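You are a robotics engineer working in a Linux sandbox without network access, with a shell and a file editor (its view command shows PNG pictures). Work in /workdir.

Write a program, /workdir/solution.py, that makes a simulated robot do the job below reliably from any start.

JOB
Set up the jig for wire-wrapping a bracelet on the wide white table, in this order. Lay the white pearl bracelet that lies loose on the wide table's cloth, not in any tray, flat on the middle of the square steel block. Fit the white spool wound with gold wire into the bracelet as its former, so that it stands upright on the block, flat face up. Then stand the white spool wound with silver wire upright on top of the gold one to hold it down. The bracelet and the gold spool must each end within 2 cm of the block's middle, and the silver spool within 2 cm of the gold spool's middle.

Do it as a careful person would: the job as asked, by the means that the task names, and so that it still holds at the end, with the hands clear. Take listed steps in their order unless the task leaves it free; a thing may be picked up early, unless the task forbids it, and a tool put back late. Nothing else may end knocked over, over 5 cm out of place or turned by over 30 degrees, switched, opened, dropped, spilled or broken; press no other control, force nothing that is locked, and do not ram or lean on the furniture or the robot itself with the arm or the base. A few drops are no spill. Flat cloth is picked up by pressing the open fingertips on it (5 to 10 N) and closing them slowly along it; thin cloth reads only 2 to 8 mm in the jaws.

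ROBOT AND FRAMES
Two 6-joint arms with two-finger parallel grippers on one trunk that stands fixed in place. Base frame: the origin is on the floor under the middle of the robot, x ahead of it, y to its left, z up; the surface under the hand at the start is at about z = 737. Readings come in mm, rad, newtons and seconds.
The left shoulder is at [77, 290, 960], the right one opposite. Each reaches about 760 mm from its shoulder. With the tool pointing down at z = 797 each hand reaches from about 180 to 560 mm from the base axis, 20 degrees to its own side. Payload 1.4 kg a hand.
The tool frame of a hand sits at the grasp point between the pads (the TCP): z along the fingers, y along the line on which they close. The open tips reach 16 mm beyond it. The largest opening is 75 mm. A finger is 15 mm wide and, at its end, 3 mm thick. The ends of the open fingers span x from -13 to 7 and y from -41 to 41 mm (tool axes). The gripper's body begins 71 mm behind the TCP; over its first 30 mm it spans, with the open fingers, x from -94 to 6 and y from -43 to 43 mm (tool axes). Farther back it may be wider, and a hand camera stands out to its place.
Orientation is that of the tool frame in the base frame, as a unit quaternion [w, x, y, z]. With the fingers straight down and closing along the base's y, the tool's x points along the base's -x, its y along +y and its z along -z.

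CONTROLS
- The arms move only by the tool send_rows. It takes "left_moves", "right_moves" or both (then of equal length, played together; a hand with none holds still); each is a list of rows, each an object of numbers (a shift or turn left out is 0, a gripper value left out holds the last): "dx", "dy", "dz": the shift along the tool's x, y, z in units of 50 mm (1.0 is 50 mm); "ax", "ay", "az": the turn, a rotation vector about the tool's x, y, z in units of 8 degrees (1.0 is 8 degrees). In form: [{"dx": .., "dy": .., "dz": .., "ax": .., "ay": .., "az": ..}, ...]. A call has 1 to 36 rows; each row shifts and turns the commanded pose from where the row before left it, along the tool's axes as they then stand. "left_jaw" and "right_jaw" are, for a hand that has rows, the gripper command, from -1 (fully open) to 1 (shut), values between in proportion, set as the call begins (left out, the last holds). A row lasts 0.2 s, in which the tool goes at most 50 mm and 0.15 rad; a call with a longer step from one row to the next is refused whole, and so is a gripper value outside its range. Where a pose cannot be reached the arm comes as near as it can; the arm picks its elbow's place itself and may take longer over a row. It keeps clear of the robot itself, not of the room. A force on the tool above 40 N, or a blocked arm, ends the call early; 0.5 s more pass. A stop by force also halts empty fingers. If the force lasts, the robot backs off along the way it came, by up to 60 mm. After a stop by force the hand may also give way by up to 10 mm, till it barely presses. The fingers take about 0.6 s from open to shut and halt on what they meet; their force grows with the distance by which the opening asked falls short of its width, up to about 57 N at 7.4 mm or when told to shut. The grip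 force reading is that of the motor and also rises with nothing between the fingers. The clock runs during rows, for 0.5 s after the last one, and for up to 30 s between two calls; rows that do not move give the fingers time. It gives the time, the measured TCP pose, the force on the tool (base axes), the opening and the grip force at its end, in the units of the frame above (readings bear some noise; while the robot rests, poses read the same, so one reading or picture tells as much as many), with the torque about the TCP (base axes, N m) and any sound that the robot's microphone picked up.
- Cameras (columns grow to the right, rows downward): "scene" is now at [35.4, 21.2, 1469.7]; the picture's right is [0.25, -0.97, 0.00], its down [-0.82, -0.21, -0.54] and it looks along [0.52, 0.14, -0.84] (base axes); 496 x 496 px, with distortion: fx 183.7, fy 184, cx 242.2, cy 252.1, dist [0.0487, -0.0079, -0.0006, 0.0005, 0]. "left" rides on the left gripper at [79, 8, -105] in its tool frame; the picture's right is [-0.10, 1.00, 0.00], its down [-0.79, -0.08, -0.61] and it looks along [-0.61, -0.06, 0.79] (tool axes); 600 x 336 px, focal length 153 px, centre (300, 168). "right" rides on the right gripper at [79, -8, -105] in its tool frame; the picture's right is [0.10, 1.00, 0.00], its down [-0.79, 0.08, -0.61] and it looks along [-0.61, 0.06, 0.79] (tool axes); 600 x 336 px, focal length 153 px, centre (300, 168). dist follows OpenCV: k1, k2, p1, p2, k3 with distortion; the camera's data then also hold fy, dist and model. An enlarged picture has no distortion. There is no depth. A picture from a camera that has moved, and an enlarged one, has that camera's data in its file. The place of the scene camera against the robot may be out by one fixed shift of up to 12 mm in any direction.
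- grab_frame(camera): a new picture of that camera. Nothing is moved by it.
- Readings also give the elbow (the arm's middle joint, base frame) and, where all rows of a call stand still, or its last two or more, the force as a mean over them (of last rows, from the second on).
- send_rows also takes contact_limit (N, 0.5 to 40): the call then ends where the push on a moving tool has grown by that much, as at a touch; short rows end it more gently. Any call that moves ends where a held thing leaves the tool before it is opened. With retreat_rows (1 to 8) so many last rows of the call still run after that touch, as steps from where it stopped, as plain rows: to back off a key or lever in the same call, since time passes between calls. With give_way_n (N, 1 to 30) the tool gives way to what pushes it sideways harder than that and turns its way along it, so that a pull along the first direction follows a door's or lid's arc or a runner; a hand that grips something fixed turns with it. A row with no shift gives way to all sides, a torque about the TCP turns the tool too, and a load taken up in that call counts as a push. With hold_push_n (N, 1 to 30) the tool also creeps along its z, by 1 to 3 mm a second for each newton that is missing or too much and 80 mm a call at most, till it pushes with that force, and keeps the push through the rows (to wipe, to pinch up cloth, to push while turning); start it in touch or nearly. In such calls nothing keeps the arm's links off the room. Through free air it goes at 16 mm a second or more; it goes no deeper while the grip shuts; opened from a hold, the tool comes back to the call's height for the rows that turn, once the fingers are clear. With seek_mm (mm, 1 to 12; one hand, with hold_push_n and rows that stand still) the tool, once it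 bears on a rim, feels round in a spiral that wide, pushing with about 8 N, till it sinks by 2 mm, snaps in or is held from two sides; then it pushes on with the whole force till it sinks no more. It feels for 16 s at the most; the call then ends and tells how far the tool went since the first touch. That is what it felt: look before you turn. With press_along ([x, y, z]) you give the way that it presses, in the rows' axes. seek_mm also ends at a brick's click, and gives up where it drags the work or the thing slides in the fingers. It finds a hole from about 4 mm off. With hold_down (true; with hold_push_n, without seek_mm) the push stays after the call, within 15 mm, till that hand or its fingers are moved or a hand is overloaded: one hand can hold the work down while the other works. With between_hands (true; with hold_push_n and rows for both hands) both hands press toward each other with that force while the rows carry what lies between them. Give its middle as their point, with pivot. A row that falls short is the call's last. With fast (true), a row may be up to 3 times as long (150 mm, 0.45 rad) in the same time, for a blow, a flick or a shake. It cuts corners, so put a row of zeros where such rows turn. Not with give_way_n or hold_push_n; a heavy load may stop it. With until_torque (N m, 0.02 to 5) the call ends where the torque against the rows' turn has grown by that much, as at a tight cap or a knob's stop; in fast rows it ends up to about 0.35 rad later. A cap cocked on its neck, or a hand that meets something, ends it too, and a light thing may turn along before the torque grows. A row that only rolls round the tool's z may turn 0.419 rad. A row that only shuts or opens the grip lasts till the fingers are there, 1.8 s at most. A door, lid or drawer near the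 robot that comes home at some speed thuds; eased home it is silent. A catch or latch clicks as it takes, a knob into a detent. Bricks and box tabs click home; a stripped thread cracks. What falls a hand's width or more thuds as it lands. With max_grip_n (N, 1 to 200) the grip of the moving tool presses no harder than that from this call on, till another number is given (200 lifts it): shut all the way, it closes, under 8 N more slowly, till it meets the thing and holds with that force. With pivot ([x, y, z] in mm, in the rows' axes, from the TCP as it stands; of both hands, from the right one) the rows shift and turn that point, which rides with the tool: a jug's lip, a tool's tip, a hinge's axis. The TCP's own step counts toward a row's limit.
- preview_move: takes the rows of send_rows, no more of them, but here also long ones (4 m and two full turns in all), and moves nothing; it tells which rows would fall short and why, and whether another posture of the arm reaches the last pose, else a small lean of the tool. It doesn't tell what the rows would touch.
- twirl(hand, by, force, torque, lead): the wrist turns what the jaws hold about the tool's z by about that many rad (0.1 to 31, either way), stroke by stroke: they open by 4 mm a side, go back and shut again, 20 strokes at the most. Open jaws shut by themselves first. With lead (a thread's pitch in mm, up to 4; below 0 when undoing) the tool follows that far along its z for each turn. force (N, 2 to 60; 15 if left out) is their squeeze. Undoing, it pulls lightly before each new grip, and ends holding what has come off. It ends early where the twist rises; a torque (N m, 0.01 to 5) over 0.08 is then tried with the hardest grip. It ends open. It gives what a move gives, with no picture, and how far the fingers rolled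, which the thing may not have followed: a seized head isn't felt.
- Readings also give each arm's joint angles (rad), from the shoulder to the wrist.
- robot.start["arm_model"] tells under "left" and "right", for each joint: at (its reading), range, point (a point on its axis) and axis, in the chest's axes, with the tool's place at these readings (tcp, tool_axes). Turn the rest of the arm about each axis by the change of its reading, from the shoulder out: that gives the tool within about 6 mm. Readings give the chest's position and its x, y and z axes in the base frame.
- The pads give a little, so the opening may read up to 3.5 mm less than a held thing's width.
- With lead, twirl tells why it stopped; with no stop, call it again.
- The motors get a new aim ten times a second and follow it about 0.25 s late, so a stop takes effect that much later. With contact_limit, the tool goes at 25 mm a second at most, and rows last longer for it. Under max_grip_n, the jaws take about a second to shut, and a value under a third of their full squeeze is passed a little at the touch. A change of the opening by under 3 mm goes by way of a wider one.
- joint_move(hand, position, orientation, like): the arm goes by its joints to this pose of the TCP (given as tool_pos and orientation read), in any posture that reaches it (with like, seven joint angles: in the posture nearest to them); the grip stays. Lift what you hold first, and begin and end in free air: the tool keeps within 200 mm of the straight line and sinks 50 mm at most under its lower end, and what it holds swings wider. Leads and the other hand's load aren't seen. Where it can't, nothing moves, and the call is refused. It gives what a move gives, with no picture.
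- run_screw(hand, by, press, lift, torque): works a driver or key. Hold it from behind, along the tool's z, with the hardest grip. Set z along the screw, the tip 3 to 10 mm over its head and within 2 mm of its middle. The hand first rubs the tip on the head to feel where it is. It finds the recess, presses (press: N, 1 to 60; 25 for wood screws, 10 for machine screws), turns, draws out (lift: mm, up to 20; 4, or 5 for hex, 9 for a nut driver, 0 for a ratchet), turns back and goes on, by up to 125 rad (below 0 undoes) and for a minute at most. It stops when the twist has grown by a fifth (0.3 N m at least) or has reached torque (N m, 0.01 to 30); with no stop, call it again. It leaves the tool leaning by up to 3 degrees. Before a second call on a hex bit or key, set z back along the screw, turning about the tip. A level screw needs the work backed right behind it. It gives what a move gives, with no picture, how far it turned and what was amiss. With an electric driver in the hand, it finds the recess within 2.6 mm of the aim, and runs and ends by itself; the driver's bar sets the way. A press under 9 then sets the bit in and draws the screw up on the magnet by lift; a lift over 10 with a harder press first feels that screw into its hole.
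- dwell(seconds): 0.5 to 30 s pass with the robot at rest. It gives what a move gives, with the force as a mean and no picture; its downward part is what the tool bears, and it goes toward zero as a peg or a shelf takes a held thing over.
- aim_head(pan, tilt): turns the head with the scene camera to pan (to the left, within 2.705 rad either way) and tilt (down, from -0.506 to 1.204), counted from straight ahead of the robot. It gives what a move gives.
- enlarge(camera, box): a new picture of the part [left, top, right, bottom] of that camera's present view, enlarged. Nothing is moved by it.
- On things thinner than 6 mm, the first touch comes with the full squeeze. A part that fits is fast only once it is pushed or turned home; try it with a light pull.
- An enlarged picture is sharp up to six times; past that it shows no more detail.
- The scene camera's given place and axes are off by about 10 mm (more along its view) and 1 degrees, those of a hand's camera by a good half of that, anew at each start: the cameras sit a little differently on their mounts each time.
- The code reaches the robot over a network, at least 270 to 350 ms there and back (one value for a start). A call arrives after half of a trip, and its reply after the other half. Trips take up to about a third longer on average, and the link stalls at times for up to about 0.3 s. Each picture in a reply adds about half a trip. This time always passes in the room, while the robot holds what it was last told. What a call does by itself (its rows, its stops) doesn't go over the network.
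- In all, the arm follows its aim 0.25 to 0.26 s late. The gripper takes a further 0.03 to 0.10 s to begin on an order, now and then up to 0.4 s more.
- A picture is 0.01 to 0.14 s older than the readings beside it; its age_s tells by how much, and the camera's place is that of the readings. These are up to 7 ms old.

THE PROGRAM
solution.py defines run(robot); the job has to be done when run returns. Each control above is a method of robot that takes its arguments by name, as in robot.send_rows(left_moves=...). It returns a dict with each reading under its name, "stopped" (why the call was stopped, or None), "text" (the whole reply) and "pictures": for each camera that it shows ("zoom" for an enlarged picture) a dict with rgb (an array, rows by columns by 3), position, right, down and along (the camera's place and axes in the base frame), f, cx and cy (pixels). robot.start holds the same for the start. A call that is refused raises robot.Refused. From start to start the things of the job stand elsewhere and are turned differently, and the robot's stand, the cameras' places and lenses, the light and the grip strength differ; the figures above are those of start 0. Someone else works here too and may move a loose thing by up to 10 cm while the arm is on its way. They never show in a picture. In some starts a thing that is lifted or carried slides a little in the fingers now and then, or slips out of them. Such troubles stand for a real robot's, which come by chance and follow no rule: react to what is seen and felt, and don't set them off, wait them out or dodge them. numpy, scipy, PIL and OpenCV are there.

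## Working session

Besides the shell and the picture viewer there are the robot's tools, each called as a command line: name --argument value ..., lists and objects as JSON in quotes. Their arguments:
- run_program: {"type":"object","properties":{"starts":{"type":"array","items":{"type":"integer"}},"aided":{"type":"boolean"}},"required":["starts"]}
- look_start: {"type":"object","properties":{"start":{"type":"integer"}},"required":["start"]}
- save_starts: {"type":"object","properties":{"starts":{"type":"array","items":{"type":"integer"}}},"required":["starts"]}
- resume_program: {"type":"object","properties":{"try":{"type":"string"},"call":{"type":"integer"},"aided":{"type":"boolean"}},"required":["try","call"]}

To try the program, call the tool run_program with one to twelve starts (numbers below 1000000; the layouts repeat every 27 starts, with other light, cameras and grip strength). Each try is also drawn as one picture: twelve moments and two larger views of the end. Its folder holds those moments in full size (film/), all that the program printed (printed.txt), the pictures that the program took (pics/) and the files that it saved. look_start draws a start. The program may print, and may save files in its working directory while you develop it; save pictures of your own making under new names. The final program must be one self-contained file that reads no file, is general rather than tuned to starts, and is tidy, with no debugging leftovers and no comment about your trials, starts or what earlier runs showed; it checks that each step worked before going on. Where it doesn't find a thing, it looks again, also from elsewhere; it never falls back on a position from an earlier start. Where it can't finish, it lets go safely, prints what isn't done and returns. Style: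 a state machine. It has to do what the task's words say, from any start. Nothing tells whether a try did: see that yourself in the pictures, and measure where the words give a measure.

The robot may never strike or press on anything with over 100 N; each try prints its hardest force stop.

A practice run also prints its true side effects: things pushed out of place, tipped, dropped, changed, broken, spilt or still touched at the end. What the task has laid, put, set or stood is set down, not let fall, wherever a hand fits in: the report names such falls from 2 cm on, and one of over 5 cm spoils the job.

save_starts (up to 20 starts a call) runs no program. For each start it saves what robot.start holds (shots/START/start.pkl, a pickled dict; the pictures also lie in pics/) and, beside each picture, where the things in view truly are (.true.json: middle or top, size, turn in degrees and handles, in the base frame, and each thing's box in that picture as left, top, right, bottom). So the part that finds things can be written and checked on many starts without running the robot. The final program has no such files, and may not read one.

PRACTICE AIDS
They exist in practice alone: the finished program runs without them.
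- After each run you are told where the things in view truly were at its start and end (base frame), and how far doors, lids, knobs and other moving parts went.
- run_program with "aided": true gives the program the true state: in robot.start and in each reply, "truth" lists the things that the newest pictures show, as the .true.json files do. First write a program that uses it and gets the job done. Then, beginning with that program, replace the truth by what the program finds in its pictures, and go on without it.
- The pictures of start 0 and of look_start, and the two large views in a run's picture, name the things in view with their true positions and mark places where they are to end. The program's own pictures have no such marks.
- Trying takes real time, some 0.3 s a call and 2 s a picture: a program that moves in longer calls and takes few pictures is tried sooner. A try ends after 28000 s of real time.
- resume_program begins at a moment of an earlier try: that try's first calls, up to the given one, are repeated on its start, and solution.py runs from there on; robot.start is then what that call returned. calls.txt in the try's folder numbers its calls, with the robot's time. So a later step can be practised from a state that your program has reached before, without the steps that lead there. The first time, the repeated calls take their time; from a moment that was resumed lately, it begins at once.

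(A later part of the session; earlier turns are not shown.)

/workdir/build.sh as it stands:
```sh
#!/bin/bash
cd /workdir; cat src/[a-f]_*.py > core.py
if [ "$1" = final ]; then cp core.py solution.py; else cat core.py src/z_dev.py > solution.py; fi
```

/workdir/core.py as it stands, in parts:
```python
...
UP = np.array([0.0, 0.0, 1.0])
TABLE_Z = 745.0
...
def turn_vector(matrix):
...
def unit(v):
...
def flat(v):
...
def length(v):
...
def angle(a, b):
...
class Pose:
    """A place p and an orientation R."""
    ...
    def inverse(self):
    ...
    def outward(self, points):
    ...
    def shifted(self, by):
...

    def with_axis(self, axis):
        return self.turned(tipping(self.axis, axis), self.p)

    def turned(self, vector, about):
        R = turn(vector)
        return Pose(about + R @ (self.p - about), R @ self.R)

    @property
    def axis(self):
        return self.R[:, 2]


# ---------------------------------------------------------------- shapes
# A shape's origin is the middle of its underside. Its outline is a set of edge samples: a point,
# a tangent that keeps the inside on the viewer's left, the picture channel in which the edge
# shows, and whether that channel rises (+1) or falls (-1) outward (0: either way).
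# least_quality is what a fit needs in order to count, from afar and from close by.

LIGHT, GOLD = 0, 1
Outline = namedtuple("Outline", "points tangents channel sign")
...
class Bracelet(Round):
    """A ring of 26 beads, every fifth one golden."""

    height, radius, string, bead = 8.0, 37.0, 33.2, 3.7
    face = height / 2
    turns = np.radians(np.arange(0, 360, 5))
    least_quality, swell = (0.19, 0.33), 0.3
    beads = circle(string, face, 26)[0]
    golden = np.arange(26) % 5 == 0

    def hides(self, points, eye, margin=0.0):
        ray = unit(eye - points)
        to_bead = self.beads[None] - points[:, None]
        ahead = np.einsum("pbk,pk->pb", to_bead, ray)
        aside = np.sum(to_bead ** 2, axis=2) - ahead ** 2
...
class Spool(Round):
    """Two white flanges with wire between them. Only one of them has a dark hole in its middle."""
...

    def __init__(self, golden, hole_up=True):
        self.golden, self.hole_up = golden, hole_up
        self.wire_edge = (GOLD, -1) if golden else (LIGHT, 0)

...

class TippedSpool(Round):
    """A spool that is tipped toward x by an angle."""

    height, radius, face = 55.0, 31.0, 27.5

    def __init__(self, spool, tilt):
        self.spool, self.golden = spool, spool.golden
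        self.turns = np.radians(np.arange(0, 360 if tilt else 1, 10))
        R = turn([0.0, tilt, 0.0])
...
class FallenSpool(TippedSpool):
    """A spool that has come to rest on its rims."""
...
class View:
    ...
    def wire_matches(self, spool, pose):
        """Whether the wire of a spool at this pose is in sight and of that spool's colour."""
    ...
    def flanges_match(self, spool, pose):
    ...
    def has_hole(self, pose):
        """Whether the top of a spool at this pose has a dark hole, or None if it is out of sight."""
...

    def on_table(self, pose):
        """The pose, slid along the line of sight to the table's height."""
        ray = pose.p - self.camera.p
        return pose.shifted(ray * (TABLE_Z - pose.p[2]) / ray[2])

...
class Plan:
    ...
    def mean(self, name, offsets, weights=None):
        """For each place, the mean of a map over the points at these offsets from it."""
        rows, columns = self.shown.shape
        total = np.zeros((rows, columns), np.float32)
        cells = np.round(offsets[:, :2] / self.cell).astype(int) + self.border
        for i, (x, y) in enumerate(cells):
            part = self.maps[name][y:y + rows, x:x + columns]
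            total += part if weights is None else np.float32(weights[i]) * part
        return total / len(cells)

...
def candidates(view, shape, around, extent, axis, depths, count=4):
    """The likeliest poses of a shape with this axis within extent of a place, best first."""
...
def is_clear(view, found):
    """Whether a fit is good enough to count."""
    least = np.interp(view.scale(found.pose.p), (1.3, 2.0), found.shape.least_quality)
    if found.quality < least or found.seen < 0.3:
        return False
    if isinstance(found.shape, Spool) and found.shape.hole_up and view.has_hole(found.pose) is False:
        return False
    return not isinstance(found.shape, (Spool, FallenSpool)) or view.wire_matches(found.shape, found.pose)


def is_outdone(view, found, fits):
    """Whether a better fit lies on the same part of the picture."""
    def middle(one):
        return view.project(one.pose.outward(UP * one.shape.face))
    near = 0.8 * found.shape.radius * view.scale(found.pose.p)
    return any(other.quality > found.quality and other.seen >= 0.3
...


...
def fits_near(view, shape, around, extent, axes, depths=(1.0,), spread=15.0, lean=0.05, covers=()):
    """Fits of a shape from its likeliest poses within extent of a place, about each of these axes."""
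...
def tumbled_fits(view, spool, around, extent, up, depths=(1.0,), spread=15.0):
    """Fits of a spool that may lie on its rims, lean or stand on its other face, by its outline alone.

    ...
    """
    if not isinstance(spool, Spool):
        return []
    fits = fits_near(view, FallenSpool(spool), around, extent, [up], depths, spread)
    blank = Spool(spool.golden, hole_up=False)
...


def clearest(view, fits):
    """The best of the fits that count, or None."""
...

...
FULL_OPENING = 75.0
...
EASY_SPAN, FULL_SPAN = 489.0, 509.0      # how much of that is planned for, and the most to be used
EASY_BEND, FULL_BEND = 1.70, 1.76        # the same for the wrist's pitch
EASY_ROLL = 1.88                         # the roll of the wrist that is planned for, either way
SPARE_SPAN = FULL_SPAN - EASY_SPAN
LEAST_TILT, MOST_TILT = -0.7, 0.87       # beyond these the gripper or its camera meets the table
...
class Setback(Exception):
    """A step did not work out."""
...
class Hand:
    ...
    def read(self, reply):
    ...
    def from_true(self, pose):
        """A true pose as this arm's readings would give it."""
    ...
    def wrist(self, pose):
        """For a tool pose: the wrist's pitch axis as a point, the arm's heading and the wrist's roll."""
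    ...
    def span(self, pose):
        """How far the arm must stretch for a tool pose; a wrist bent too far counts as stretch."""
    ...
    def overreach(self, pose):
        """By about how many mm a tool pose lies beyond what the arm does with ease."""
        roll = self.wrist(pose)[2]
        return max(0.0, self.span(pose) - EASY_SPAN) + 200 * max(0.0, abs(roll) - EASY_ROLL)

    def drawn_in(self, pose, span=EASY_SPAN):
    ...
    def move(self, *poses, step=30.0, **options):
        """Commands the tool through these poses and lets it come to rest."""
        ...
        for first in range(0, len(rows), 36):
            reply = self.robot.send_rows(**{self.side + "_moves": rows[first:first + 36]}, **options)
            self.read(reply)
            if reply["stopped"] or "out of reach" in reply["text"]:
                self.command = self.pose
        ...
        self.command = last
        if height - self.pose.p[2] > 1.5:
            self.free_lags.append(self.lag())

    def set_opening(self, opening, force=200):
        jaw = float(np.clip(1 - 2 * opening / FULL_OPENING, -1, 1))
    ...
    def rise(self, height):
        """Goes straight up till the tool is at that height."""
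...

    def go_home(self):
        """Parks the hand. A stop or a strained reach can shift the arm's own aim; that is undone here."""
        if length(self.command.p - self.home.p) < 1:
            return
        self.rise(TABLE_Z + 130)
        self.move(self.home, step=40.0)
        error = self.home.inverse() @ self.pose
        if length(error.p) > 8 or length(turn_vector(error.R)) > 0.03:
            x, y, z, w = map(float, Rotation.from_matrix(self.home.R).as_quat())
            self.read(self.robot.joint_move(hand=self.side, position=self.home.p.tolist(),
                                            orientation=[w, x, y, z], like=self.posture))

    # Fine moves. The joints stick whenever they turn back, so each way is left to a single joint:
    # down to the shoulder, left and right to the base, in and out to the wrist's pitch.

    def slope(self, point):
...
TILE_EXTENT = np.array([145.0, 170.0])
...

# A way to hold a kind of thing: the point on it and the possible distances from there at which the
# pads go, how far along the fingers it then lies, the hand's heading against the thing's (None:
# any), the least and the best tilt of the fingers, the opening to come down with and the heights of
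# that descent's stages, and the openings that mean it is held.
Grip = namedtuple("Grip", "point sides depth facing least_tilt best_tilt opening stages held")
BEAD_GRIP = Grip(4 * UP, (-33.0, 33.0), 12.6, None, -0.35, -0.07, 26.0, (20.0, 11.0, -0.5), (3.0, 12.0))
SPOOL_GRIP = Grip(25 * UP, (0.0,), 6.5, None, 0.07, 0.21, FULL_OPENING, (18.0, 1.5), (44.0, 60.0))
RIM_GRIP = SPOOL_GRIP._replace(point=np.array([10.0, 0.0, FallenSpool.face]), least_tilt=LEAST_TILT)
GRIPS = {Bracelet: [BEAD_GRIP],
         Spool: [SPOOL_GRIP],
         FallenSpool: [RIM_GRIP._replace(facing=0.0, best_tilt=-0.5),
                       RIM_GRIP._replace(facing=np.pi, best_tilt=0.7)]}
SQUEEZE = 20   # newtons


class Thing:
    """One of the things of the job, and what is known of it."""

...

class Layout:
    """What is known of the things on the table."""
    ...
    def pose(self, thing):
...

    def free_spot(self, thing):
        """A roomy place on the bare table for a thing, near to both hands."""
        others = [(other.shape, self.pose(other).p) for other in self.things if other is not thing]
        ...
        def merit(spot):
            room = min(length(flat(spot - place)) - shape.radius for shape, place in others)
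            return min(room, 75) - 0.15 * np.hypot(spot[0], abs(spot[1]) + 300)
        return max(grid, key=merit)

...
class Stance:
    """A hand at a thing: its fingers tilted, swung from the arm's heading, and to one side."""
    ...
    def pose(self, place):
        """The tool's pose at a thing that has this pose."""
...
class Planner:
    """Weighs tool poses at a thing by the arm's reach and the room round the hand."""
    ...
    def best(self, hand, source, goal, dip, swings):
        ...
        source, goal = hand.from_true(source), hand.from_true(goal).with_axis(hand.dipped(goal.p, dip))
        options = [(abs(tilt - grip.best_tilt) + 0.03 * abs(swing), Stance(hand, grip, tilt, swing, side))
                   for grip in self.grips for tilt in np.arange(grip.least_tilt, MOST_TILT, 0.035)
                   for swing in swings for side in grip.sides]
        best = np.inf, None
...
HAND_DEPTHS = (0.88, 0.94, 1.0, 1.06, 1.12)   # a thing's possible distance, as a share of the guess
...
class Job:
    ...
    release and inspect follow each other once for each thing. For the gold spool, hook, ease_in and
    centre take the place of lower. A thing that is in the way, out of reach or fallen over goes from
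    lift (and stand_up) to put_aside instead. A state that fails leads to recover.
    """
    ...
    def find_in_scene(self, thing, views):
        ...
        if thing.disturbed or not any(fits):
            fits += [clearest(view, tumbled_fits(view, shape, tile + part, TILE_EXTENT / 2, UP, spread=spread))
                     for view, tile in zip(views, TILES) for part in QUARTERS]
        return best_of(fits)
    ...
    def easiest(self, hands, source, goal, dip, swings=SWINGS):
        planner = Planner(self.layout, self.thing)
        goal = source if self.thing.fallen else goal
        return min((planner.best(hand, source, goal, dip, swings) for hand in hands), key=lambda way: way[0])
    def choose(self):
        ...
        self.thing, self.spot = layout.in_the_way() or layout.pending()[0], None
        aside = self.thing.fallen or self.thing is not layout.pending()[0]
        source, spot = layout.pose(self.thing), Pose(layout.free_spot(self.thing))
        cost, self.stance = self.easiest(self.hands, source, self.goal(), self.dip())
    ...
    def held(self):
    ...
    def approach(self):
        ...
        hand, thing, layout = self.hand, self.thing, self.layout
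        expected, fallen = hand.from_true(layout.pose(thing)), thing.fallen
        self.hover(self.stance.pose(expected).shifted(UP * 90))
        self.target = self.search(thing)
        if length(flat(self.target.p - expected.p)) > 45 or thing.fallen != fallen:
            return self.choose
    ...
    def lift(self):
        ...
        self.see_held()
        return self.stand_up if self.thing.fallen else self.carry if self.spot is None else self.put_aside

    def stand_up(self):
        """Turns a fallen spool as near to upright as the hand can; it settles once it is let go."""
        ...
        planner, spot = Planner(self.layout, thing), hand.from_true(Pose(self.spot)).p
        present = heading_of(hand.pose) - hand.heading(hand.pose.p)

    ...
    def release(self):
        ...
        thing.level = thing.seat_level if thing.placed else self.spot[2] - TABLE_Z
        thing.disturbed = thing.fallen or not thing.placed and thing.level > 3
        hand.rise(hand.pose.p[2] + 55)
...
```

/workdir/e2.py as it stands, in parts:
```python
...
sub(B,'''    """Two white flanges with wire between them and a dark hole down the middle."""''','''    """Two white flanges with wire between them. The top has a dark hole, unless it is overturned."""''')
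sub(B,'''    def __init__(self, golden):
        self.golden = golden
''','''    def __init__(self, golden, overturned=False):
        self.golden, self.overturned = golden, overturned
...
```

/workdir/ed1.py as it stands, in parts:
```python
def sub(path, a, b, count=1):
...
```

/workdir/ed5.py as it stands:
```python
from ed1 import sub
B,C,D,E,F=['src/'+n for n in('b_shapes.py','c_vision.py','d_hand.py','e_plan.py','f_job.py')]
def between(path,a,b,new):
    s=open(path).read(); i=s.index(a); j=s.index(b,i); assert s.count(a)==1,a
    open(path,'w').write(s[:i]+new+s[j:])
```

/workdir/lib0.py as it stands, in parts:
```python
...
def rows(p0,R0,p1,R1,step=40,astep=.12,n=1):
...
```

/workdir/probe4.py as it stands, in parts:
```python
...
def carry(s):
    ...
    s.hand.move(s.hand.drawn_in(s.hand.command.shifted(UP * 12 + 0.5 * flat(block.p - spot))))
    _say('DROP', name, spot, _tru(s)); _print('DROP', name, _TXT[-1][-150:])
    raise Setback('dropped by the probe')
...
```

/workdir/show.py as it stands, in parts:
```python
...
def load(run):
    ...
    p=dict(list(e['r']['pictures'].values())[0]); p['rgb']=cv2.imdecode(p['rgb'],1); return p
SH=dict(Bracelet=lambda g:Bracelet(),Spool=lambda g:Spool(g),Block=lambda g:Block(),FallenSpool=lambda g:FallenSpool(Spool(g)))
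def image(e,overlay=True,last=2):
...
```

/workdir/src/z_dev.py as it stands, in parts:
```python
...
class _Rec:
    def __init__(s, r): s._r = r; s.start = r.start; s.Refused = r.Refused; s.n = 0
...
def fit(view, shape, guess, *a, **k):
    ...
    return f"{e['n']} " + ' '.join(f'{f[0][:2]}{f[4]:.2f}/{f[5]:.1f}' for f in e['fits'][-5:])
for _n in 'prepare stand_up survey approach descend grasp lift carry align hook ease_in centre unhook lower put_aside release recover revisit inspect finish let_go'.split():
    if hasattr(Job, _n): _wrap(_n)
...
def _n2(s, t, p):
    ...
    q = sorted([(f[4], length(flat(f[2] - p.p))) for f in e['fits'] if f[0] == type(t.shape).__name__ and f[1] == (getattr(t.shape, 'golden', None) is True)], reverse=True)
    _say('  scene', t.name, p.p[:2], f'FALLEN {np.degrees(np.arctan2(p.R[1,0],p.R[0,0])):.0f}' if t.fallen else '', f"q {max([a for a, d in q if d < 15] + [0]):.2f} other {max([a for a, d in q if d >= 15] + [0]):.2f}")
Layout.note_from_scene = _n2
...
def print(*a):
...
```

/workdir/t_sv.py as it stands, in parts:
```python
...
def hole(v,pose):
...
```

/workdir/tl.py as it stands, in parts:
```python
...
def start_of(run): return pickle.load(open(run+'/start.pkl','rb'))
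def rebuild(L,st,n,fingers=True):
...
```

```bash
cd /workdir && for s in 6 2; do echo "=== $s"; grep -n -v "^  File\|^    [a-z~^]\|Trace\|^ *[~^]" runs/029_start$s/trace.txt | cut -c1-175 | sed -e 's/array//g' -e 's/Sp0.* Sp/Sp/' | grep -E "mv|track|search|choose|==" | tail -15; done; echo; grep -n "choose gold\|reach" runs/029_start22/trace.txt | cut -c1-200 | sed -e 's/array//g' | head -8;  grep -A12 "DROP gold" runs/029_start22/trace.txt | cut -c1-150 | tail -3; grep -B3 -A9 -m1 "^!! approach" runs/029_start22/trace.txt | cut -c1-170
```

```text
=== 6
142:   121 mv r t187.7 p [557.6  31.2 869.3] d [ 227.   431.9 -126.1] lag [ 1.1 -1.9  5.6] F [-7.3, -3.0, -0.7] w 74.5 0.1 span 487  
143:  search gold spool [547.9  33.5 736.4] lean [0.5 3.4] 122 Sp0.17/1.0 mount [ 1.9  4.4 -3.7]
144:== descend gold spool
145:   123 mv r t193.2 p [551.3  37.5 808.8] d [ -5.6   7.8 -60.1] lag [-0.6 -0.3  5.8] F [-4.4, -2.1, 0.3] w 74.5 0.0 span 487  
146:  track gold spool [553.3  29.9 737.6] lean [0.8 3.6] 124 Fa0.53/1.0
147:   125 mv r t195.1 p [553.8  38.9 809.6] d [3.1 2.7 1.3] lag [1.9 1.1 6.6] F [4.2, 0.5, 1.6] w 74.5 0.0 span 486  
148:   126 mv r t197.1 p [555.6  36.1 793.1] d [  1.8  -2.8 -16.5] lag [-1.   2.9  7.5] F [-1.6, -0.9, 1.5] w 74.5 0.1 span 486  
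149:   127 mv r t198.6 p [559.9  34.3 789.9] d [ 4.3 -1.8 -3.2] lag [0.6 3.4 7.9] F [0.8, 1.3, 1.2] w 74.5 0.1 span 486  
150:   128 mv r t199.9 p [558.1  33.4 786.8] d [-1.8 -0.9 -3.1] lag [0.6 3.2 6.6] F [-3.4, -1.2, 1.2] w 74.5 0.0 span 486  
151:  track gold spool [557.1  26.8 738. ] lean [0.3 4. ] 129 Fa0.47/1.0
152:   130 mv r t202.2 p [560.1  31.2 775.5] d [  2.5  -1.1 -10.8] lag [-0.9  2.   6.7] F [-4.8, -3.1, 1.3] w 74.5 0.0 span 486  
153:   131 mv r t203.7 p [561.3  30.7 773. ] d [ 1.2 -0.5 -2.5] lag [-0.7  1.6  6.7] F [2.2, 2.1, 0.9] w 74.5 0.0 span 486  
154:   132 mv r t205.0 p [561.1  30.9 771.6] d [-0.2  0.2 -1.4] lag [-0.7  1.5  6.3] F [-5.4, -2.3, 0.9] w 74.5 0.0 span 486  
155:   133 mv r t206.2 p [561.4  31.2 771.7] d [0.3 0.3 0.1] lag [-0.5  1.8  7.4] F [-3.7, -1.8, 1.4] w 74.5 0.1 span 486  
156:   134 mv r t207.5 p [562.4  31.5 771.2] d [ 1.   0.3 -0.5] lag [0.8 2.3 8. ] F [0.6, 0.7, 1.0] w 74.5 0.1 span 486  
=== 2
188:  search gold spool [384.3 189.6 741.1] lean [-3.2 -0.9] 159 Sp0.15/0.6 mount [10.2 -5.5  4.7]
189:choose gold spool right tilt 40 swing 0 0.0 spot [302.1 -15.  745. ] [([438.9,  81.9]), ([440.9,  78.9]), ([384.3, 189.6]), ([302.1,  95.7])] [-1.8 -9.
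190:== approach gold spool
191:   160 mv l t224.1 p [380.  203.3 874.7] d [-1.7 -0.2  3.8] lag [ 0.6 -0.4 -0.3] F [2.1, 1.4, -2.4] w 74.5 0.0 span 180  
192:   161 mv l t228.8 p [329.8 399.  997.3] d [-50.2 195.7 122.6] lag [-0.2 -1.1 -2.7] F [-0.2, 0.3, -1.4] w 74.5 0.2 span 482  
193:   162 mv r t233.6 p [388.2 168.6 872.1] d [  58.2  567.8 -126.1] lag [ 5.2 -0.1  3.4] F [3.7, 4.2, 0.8] w 74.5 0.0 span 487  
194:  search gold spool [381.1 212.5 750.7] lean [2.  0.6] 163 Sp0.48/1.0 mount [  8.4  -0.8 -11.6]
195:== descend gold spool
196:   164 mv r t239.3 p [384.5 212.4 819.4] d [ -2.1  43.1 -53. ] lag [ 4.6 -3.3  2.4] F [-3.0, -3.7, 0.9] w 74.5 0.1 span 494  
197:  track gold spool [380.6 210.1 751.4] lean [2.8 0.8] 165 Fa0.51/1.0
198:   166 mv r t241.1 p [383.9 215.3 817. ] d [ 0.2  2.5 -2.8] lag [ 4.  -0.4 -0. ] F [-5.2, -6.3, 1.1] w 74.5 0.0 span 491  
199:   167 mv r t242.9 p [381.9 213.5 810.6] d [-2.  -1.8 -6.4] lag [6.7 1.1 7.5] F [-2.8, -2.7, 1.4] w 74.5 0.1 span 491  
200:   168 mv r t244.3 p [379.  212.4 802.2] d [-2.9 -1.1 -8.4] lag [6.3 1.5 6.5] F [6.0, 6.0, 0.2] w 74.5 0.1 span 491  
201:   169 mv r t245.6 p [378.8 210.4 799.5] d [-0.2 -2.  -2.7] lag [ 5.2 -0.2  4.7] F [-2.0, -3.1, 2.8] w 74.5 0.1 span 491  
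202:   170 mv r t246.8 p [378.8 211.7 799.1] d [ 0.   1.3 -0.4] lag [ 4.1 -0.7  3.4] F [-3.4, -4.1, 0.8] w 74.5 0.1 span 491  

79:choose gold spool left tilt 26 swing 0 0.0 spot None [([429.6, -10. ]), ([438.2,  -8.6]), ([557.3,  21.7]), ([366.4, 112.2])] [11.7 -8.   0. ]
128:choose gold spool left tilt 46 swing -25 0.0 spot [ 367.8 -150.   745. ] [([433.1, -10. ]), ([442.7,  -8.1]), ([ 399.5, -112.7]), ([367.8, 111.1])] [13.  -9.1  0. ]
131:!! approach: the left arm stopped: out of reach
137:!! survey: the left arm stopped: out of reach
143:!! survey: the left arm stopped: out of reach
149:!! survey: the left arm stopped: out of reach
155:!! survey: the left arm stopped: out of reach
161:!! survey: the left arm stopped: out of reach
   97 mv l t142.5 p [ 328.2  398.7 1000. ] d [-87.8 431.2 135.5] lag [-1.9 -1.3  0. ] F [-4.6, -1.5, -1.5] w 75.1 0.0 span 482  
   98 mv r t146.0 p [437.  -12.4 827.7] d [ 102.9  389.9 -167. ] lag [-2.5 -2.7  2.1] F [-3.2, -3.8, 0.3] w 75.0 0.1 span 406  
  search steel block [433.2 -10.  741.1] lean [-1.8  0.2] 99 Bl0.54/1.0 Bl0.54/1.0 Bl0.35/1.0 Bl0.17/0.9 mount [0.3 1.1 2.1]
choose gold spool left tilt 46 swing -25 0.0 spot [ 367.8 -150.   745. ] [array([433.1, -10. ]), array([442.7,  -8.1]), array([ 399.5, -112.7]), array([367.8, 111.1])] [1
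== approach gold spool
   109 mv l t161.8 p [425.5 -90.4 853. ] d [  97.3 -489.1 -147. ] lag [0. 0. 0.] F [7.0, -5.1, -4.8] w 75.1 0.1 span 516  
!! approach: the left arm stopped: out of reach
== recover gold spool
   110 mv l t163.1 p [424.6 -91.2 852.3] d [-0.9 -0.8 -0.7] lag [-0.9 -0.8 -0.7] F [5.3, -1.9, -2.7] w 75.1 0.1 span 516  
== revisit gold spool
== survey gold spool
   111 mv l t165.5 p [343.8 -15.9 862.9] d [-80.8  75.3  10.6] lag [0. 0. 0.] F [0.8, -0.9, -1.0] w 75.1 0.0 span 530  
!! survey: the left arm stopped: out of reach
== recover gold spool
   112 mv l t166.8 p [343.8 -15.9 863.1] d [0.  0.  0.2] lag [0.  0.  0.2] F [3.4, 0.5, -2.0] w 75.1 0.0 span 530  
== revisit gold spool
```

```bash
cd /workdir && python show.py 029_start6 3 0.8 122 129 135 && cp v/m.png v/m0.png && python show.py 029_start2 3 0.8 163 165 171 && cp v/m.png v/m1.png && python show.py 029_start0 3 0.8 235 237 246 && python - <<'E'
import cv2,numpy as np
cv2.imwrite('/workdir/v/m.png',np.vstack([cv2.imread(f'/workdir/v/{n}.png') for n in('m0','m1','m')]))
E
python - <<'E'
from tl import *
L=load('runs/029_start22')
for e in L[108:122]:
    r=e['r']
    if 'left_joint angles' in r: print(e['n'],e['call'],r['left_joint angles'],r['left_tool_pos'],[l for l in r['text'].split('\n') if 'reach' in l][:1])
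print(start_of('runs/029_start22')['arm_model']['left']['range'])
E
```

```text
109 send_rows [0.503, 1.52, 0.0, 0.45, 0.929, 0.045, 0.223] [425.5, -90.4, 853.0] ['left hand out of reach, approached as far as the arm can: row 17 (row 17: joint 5 at its end (1 is at the shoulder); short by 7.0 mm and 0.035 rad)']
110 send_rows [0.504, 1.52, 0.0, 0.456, 0.923, 0.045, 0.225] [424.6, -91.2, 852.3] []
111 send_rows [0.442, 1.232, 0.0, 1.08, 1.548, 0.054, -0.742] [343.8, -15.9, 862.9] ['left hand out of reach, approached as far as the arm can: row 8 (row 8: joint 4, 5 at its end (1 is at the shoulder); short by 8.0 mm and 0.017 rad)']
112 send_rows [0.442, 1.232, 0.0, 1.08, 1.548, 0.054, -0.742] [343.8, -15.9, 863.1] []
113 send_rows [0.41, 1.129, 0.0, 1.323, 1.545, 0.073, -0.873] [317.3, 9.5, 865.0] ['left hand out of reach, approached as far as the arm can: row 3 (row 3: joint 4, 5 at its end (1 is at the shoulder); short by 8.0 mm and 0.017 rad)']
114 send_rows [0.41, 1.127, 0.0, 1.323, 1.545, 0.073, -0.873] [317.3, 9.5, 865.1] []
115 send_rows [0.363, 1.038, 0.0, 1.557, 1.545, 0.112, -1.025] [287.5, 41.4, 864.8] ['left hand out of reach, approached as far as the arm can: row 4 (row 4: joint 4 at its end (1 is at the shoulder); short by 16.0 mm and 0.017 rad)']
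116 send_rows [0.363, 1.038, 0.0, 1.557, 1.545, 0.112, -1.025] [287.6, 41.4, 864.8] []
117 send_rows [0.271, 0.941, 0.0, 1.836, 1.541, 0.194, -1.211] [245.5, 87.6, 866.0] ['left hand out of reach, approached as far as the arm can: row 5 (row 5: joint 4 at its end (1 is at the shoulder); short by 7.0 mm and 0.017 rad)']
118 send_rows [0.271, 0.941, 0.0, 1.836, 1.541, 0.194, -1.211] [245.6, 87.5, 866.1] []
119 send_rows [0.096, 0.859, 0.0, 2.108, 1.524, 0.36, -1.386] [196.4, 145.6, 871.5] ["left hand out of reach, approached as far as the arm can: row 6 (row 6: the arm would meet the robot's body; short by 15.0 mm and 0.0 rad)"]
120 send_rows [0.096, 0.859, 0.0, 2.108, 1.524, 0.36, -1.386] [196.4, 145.6, 871.5] []
121 send_rows [0.096, 0.859, 0.0, 2.11, 1.524, 0.36, -1.386] [196.4, 145.6, 871.6] ["left hand out of reach, approached as far as the arm can: row 1 (row 1: the arm would meet the robot's body; short by 15.0 mm and 0.0 rad)"]
122 send_rows [0.096, 0.859, 0.0, 2.11, 1.524, 0.36, -1.386] [196.4, 145.6, 871.6] []
[[-2.58309, 3.01942], [-1.53589, 2.05949], [0.0, 0.0], [0.03491, 3.05433], [-1.53589, 1.53589], [0.03491, 3.10669], [-2.05949, 2.05949]]
```

View /workdir/v/m.png

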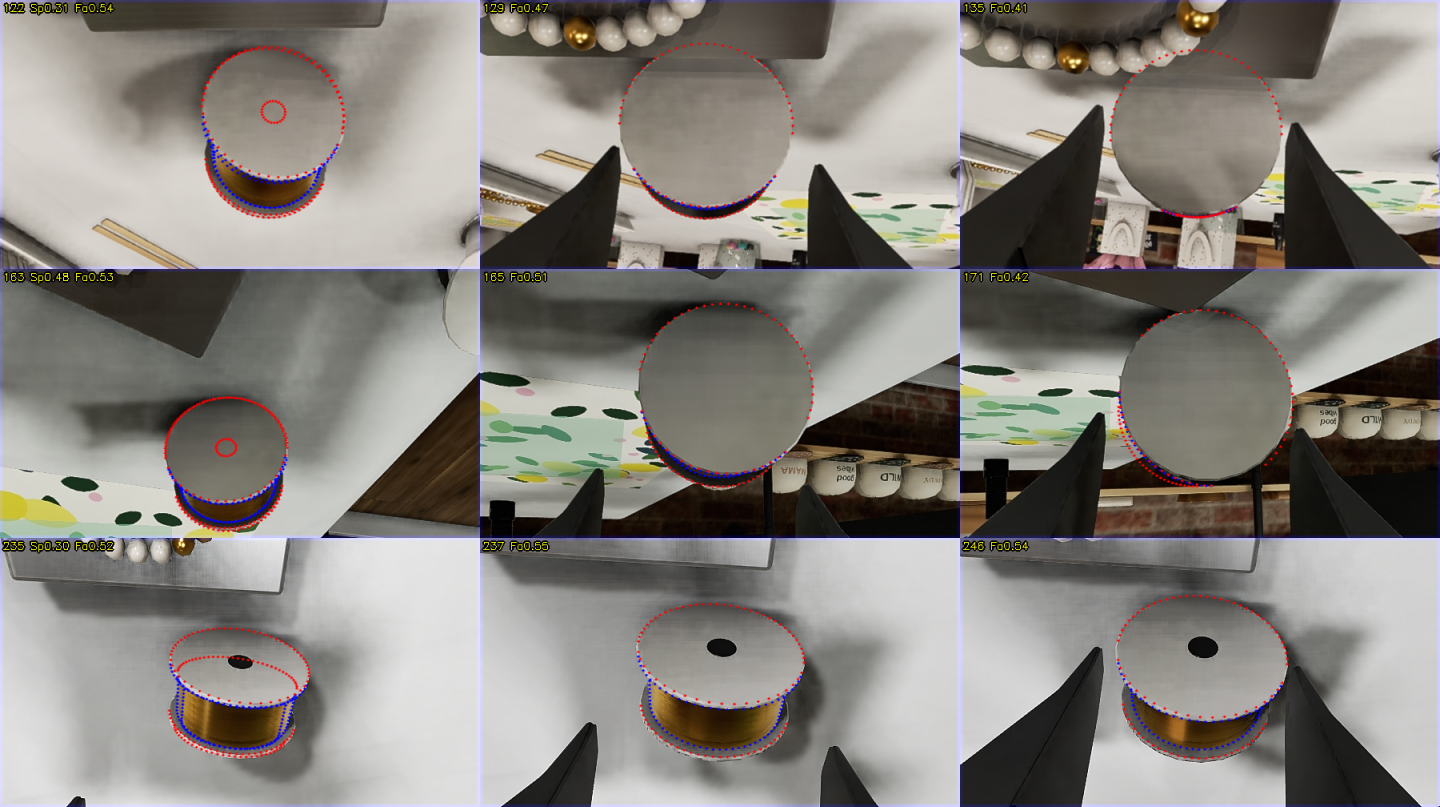

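```bash
cd /workdir && cat > e5.py <<'E'
from ed5 import *
sub(B,'''    def __init__(self, golden, hole_up=True):
        self.golden, self.hole_up = golden, hole_up
''','''    def __init__(self, golden):
        self.golden = golden
''')
sub(B,'''    face = height
    turns = [0.0]
''','''    face, hole_up = height, True
    turns = [0.0]
''')
sub(B,'''class TippedSpool(Round):''','''class OverturnedSpool(Spool):
    """A spool that stands on the flange with the hole."""

    hole_up = False


class TippedSpool(Round):''')
sub(C,'''        cells = np.round(offsets[:, :2] / self.cell).astype(int) + self.border
''','''        cells = np.clip(np.round(offsets[:, :2] / self.cell) + self.border, 0, 2 * self.border).astype(int)
''')
sub(C,'''    def on_table(self, pose):''','''    def is_reversed(self, pose):
        """Whether the hole tells that a spool's ends are the other way round than at this pose."""
        return self.has_hole(pose) is False or self.has_hole(pose @ Spool.ways_up[1]) is True

    def on_table(self, pose):''')
between(C,'''    if isinstance(found.shape, Spool) and found.shape.hole_up''','def is_outdone','''    if not isinstance(found.shape, Spool):
        return True
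    hole_missing = found.shape.hole_up and view.has_hole(found.pose) is False
    return view.wire_matches(found.shape, found.pose) and not hole_missing


''')
between(C,'''    fits = fits_near(view, FallenSpool(spool)''','def clearest','''    fallen, overturned, fits = FallenSpool(spool), OverturnedSpool(spool.golden), []
    for found in fits_near(view, fallen, around, extent, [up], depths, spread, 0.1):
        swapped = found.pose.turned(np.pi * found.pose.axis, found.pose.p)
        reverse = view.is_reversed(found.pose @ fallen.frame)
        fits.append(fit(view, fallen, swapped, spread, 0.1) if reverse else found)
    for shape in (TippedSpool(overturned, tilt) for tilt in (0.0, 0.45, 0.8, 1.15)):
        for guess in candidates(view, shape, around, extent, up, depths):
            found = fit(view, overturned, guess @ shape.frame, spread, 0.2)
            fits.append(found if view.is_reversed(found.pose) else fit(view, spool, found.pose, spread, 0.2))
    return [found for found in fits if found.quality > 0.33 and found.weakest > 0.6 * found.quality
            and angle(found.pose.axis, up) < 1.25
            and view.wire_matches(found.shape, found.pose) and view.flanges_match(found.shape, found.pose)]


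''')
# hand
sub(D,'''EASY_ROLL = 1.88                         # the roll of the wrist that is planned for, either way
''','''EASY_YAW, EASY_ROLL = 1.2, 1.88          # the wrist's yaw and roll that are planned for, either way
''')
sub(D,'''        roll = self.wrist(pose)[2]
        return max(0.0, self.span(pose) - EASY_SPAN) + 200 * max(0.0, abs(roll) - EASY_ROLL)
''','''        _, outward, roll = self.wrist(pose)
        yaw = np.pi / 2 - angle(pose.axis, np.cross(UP, outward))
        overturn = max(0.0, abs(yaw) - EASY_YAW, abs(roll) - EASY_ROLL)
        return max(0.0, self.span(pose) - EASY_SPAN) + 200 * overturn
''')
between(D,'''    def go_home(self):''','''    # Fine moves''','''    def go_home(self):
        """Parks the hand; by its joints if the straight way is barred or the arm's aim has shifted."""
        if length(self.command.p - self.home.p) < 1:
            return
        with suppress(Setback):
            self.rise(TABLE_Z + 130)
            self.move(self.home, step=40.0)
        error = self.home.inverse() @ self.pose
        if length(error.p) > 8 or length(turn_vector(error.R)) > 0.03:
            x, y, z, w = map(float, Rotation.from_matrix(self.home.R).as_quat())
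            reply = self.robot.joint_move(hand=self.side, position=self.home.p.tolist(),
                                          orientation=[w, x, y, z], like=self.posture)
            self.take_reply(reply, self.home)

''')
between(D,'''            reply = self.robot.send_rows(''','''        if height - self.pose''','''            reply = self.robot.send_rows(**{self.side + "_moves": rows[first:first + 36]}, **options)
            self.take_reply(reply, last)
''')
sub(D,'''    def set_opening(self''','''    def take_reply(self, reply, command):
        """Takes note of how a move ended."""
        self.read(reply)
        if reply["stopped"] or "out of reach" in reply["text"]:
            self.command = self.pose
            raise Setback(f"the {self.side} arm stopped: {reply['stopped'] or 'out of reach'}")
        self.command = command

    def set_opening(self''')
# plan
between(E,'''# A way to hold a kind of thing''','SQUEEZE = 20','''# A way to hold a kind of thing: the point on it and the possible distances from there at which the
# pads go, how far along the fingers it then lies, the hand's heading against the thing's (None:
# any), the least, best and most tilt of the fingers, the opening to come down with and the heights
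# of that descent's stages, and the openings that mean it is held.
Grip = namedtuple("Grip", "point sides depth facing tilts opening stages held")
BEAD_GRIP = Grip(4 * UP, (-33.0, 33.0), 12.6, None, (-0.35, -0.07, MOST_TILT),
                 26.0, (20.0, 11.0, -0.5), (3.0, 12.0))
SPOOL_GRIP = Grip(25 * UP, (0.0,), 6.5, None, (0.07, 0.21, MOST_TILT),
                  FULL_OPENING, (18.0, 1.5), (44.0, 60.0))
RIM_GRIP = SPOOL_GRIP._replace(point=np.array([10.0, 0.0, FallenSpool.face]))
GRIPS = {Bracelet: [BEAD_GRIP],
         Spool: [SPOOL_GRIP],
         FallenSpool: [RIM_GRIP._replace(facing=0.0, tilts=(LEAST_TILT, -0.5, 0.25)),
                       RIM_GRIP._replace(facing=np.pi, tilts=(-0.1, 0.7, MOST_TILT))],
         OverturnedSpool: [SPOOL_GRIP._replace(tilts=(LEAST_TILT, LEAST_TILT, -0.45)),
                           SPOOL_GRIP._replace(tilts=(0.62, MOST_TILT, MOST_TILT))]}
''')
between(E,'''    @property
    def fallen''','''class Layout''','''    @property
    def upset(self):
        """Whether it lies on its rims or the wrong way up."""
        return self.shape is not self.proper

    def show(self, found):
        """Takes note of how it lies in a fit."""
        self.shape = found.shape
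        self.disturbed |= self.upset or angle(found.pose.axis, UP) > 0.25


''')
sub(E,'''        options = [(abs(tilt - grip.best_tilt) + 0.03 * abs(swing), Stance(hand, grip, tilt, swing, side))
                   for grip in self.grips for tilt in np.arange(grip.least_tilt, MOST_TILT, 0.035)
''','''        options = [(abs(tilt - grip.tilts[1]) + 0.03 * abs(swing), Stance(hand, grip, tilt, swing, side))
                   for grip in self.grips for tilt in np.arange(grip.tilts[0], grip.tilts[2], 0.035)
''')
sub(E,'''    def free_spot(self, thing):
        """A roomy place on the bare table for a thing, near to both hands."""''','''    def free_spot(self, thing, hands):
        """A roomy place on the bare table for a thing, near to these hands."""''')
sub(E,'''            return min(room, 75) - 0.15 * np.hypot(spot[0], abs(spot[1]) + 300)
''','''            return min(room, 75) - 0.15 * max(length(flat(spot - hand.shoulder)) for hand in hands)
''')
# job
sub(F,'''A thing that is in the way, out of reach or fallen over goes from
    lift (and stand_up) to put_aside instead.''','''A thing that is in the way, out of reach or upset goes from lift
    (and turn_over) to put_aside instead.''')
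sub(F,'''            fits += [clearest(view, tumbled_fits(view, shape, tile + part, TILE_EXTENT / 2, UP, spread=spread))
''','''            fits += [clearest(view, tumbled_fits(view, shape, tile + part, TILE_EXTENT / 2, UP, [1], spread))
''')
sub(F,'source if self.thing.fallen else goal','source if self.thing.upset else goal')
sub(F,'aside = self.thing.fallen or','aside = self.thing.upset or')
sub(F,'Pose(layout.free_spot(self.thing))','Pose(layout.free_spot(self.thing, self.hands))')
sub(F,'expected, fallen = hand.from_true(layout.pose(thing)), thing.fallen','expected, kind = hand.from_true(layout.pose(thing)), type(thing.shape)')
sub(F,'or thing.fallen != fallen:','or type(thing.shape) is not kind:')
sub(F,'return self.stand_up if self.thing.fallen else','return self.turn_over if self.thing.upset else')
between(F,'''    def stand_up(self):''','''        present = heading_of''','''    def turn_over(self):
        """Turns an upset spool by about a quarter: from its rims to upright, or else onto its rims."""
        hand, thing, grasped = self.hand, self.thing, self.in_hand
        if isinstance(thing.shape, FallenSpool):
            self.in_hand, thing.shape = grasped @ thing.shape.frame, thing.proper
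        else:
            across = unit(np.cross(grasped.axis, UP))
            top = np.cross(grasped.axis, across)   # toward the gripper
            self.in_hand = Pose(grasped.outward(UP * Spool.height / 2) - FallenSpool.face * top,
                                np.c_[-grasped.axis, -across, top])
            thing.shape = FallenSpool(thing.proper)
        self.spot = self.layout.free_spot(thing, [hand])
        planner, spot = Planner(self.layout, thing), hand.from_true(Pose(self.spot)).p
''')
sub(F,'thing.disturbed = thing.fallen or','thing.disturbed = thing.upset or')
sub('src/z_dev.py','prepare stand_up','prepare turn_over')
sub('src/z_dev.py',"if t.fallen else ''","+type(t.shape).__name__[:4] if t.upset else ''")
sub('show.py','SH=dict(','SH=dict(OverturnedSpool=lambda g:OverturnedSpool(g),')
E
python e5.py && ./build.sh && awk 'length>110{print FILENAME": "FNR}' src/[a-f]*.py; python - <<'E'
from tl import *
a=unit(np.array([.6,0,-.7])); ac=unit(np.cross(a,UP)); top=np.cross(a,ac); R=np.c_[-a,-ac,top]; print(top,np.linalg.det(R))
for run,ns,ar in (('029_start0',(235,),[500,-64,741]),('029_start6',(122,),[548,33,737]),('029_start2',(159,163),[382,200,745]),('029_start0',(146,161),[530,-103,739]),('028_start2',(190,203),[485,176,745]),('027_start39',(100,102),[530,25,747])):
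    run='runs/'+run; L=load(run); st=start_of(run)
    for n in ns:
        v,T=rebuild(L,st,n); fs=tumbled_fits(v,Spool(True),np.array(ar,float),45,UP,HAND_DEPTHS); b=clearest(v,fs)
        print(run,n,b and (type(b.shape).__name__,round(b.quality,2),b.pose.p,'x',b.pose.R[:,0],'z',b.pose.axis, 'hole', v.has_hole(b.pose@getattr(b.shape,'frame',Pose([0,0,0])))))
E
```

```text
[-0.8 -0.  -0.7] 1.0
runs/029_start0 235 ('FallenSpool', np.float64(0.54), array([497.2, -65.7, 741.2]), 'x', array([-0.9,  0.3,  0. ]), 'z', array([ 0., -0.,  1.]), 'hole', True)
runs/029_start6 122 ('FallenSpool', np.float64(0.54), array([549.4,  32.8, 736.3]), 'x', array([ 0.4,  0.9, -0. ]), 'z', array([0., 0., 1.]), 'hole', None)
runs/029_start2 159 ('FallenSpool', np.float64(0.44), array([383.8, 189.5, 741.3]), 'x', array([ 0.2, -1. ,  0.1]), 'z', array([-0. ,  0.1,  1. ]), 'hole', None)
runs/029_start2 163 ('FallenSpool', np.float64(0.53), array([381.1, 212.5, 750.7]), 'x', array([-0.3,  0.9,  0. ]), 'z', array([ 0., -0.,  1.]), 'hole', None)
runs/029_start0 146 ('OverturnedSpool', np.float64(0.33), array([ 535.8, -106.8,  736.8]), 'x', array([-0.8,  0.5,  0. ]), 'z', array([ 0., -0.,  1.]), 'hole', False)
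runs/029_start0 161 ('OverturnedSpool', np.float64(0.61), array([ 527.9, -101.2,  739.2]), 'x', array([ 1.,  0., -0.]), 'z', array([ 0., -0.,  1.]), 'hole', False)
runs/028_start2 190 ('Spool', np.float64(0.45), array([490. , 175.6, 768.2]), 'x', array([-0.1, -0.4, -0.9]), 'z', array([-0.2, -0.9,  0.4]), 'hole', None)
runs/028_start2 203 ('Spool', np.float64(0.44), array([478.4, 179.3, 764.9]), 'x', array([-0.1, -0.4, -0.9]), 'z', array([-0.2, -0.9,  0.4]), 'hole', None)
runs/027_start39 100 ('Spool', np.float64(0.4), array([546.5,  15.6, 768.1]), 'x', array([ 0.9, -0.2, -0.4]), 'z', array([0.5, 0.3, 0.8]), 'hole', None)
runs/027_start39 102 ('Spool', np.float64(0.48), array([531.8,  19.8, 767.5]), 'x', array([ 0.7,  0.4, -0.6]), 'z', array([0.5, 0.3, 0.8]), 'hole', None)
```

```bash
cd /workdir && sed -n '/    def move/,/def set_opening/p' src/d_hand.py; (echo; echo "SEED=0; DROPS={'brac':0,'gold':2,'silv':1}"; cat probe4.py) >> solution.py; sed -i "s/_say('DROP', name, spot, _tru(s)); _print('DROP', name, _TXT\[-1\]\[-150:\])/_say('DROP', name, spot, _tru(s)); _print('DROP', name, _TXT[-1][-75:])/" solution.py probe4.py; python -c "import solution"; mkdir -p bak/src_030 && cp src/* bak/src_030/
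```

```text
    def move(self, *poses, step=30.0, **options):
        """Commands the tool through these poses and lets it come to rest."""
        rows, last, height = [], self.command, self.pose.p[2]
        for pose in poses:
            rows += rows_between(last, pose, step)
            last = pose
        rows.append({"dx": 0.0})
        for first in range(0, len(rows), 36):
            reply = self.robot.send_rows(**{self.side + "_moves": rows[first:first + 36]}, **options)
            self.take_reply(reply, last)
        if height - self.pose.p[2] > 1.5:
            self.free_lags.append(self.lag())

    def take_reply(self, reply, command):
        """Takes note of how a move ended."""
        self.read(reply)
        if reply["stopped"] or "out of reach" in reply["text"]:
            self.command = self.pose
            raise Setback(f"the {self.side} arm stopped: {reply['stopped'] or 'out of reach'}")
        self.command = command

    def set_opening(self, opening, force=200):
```

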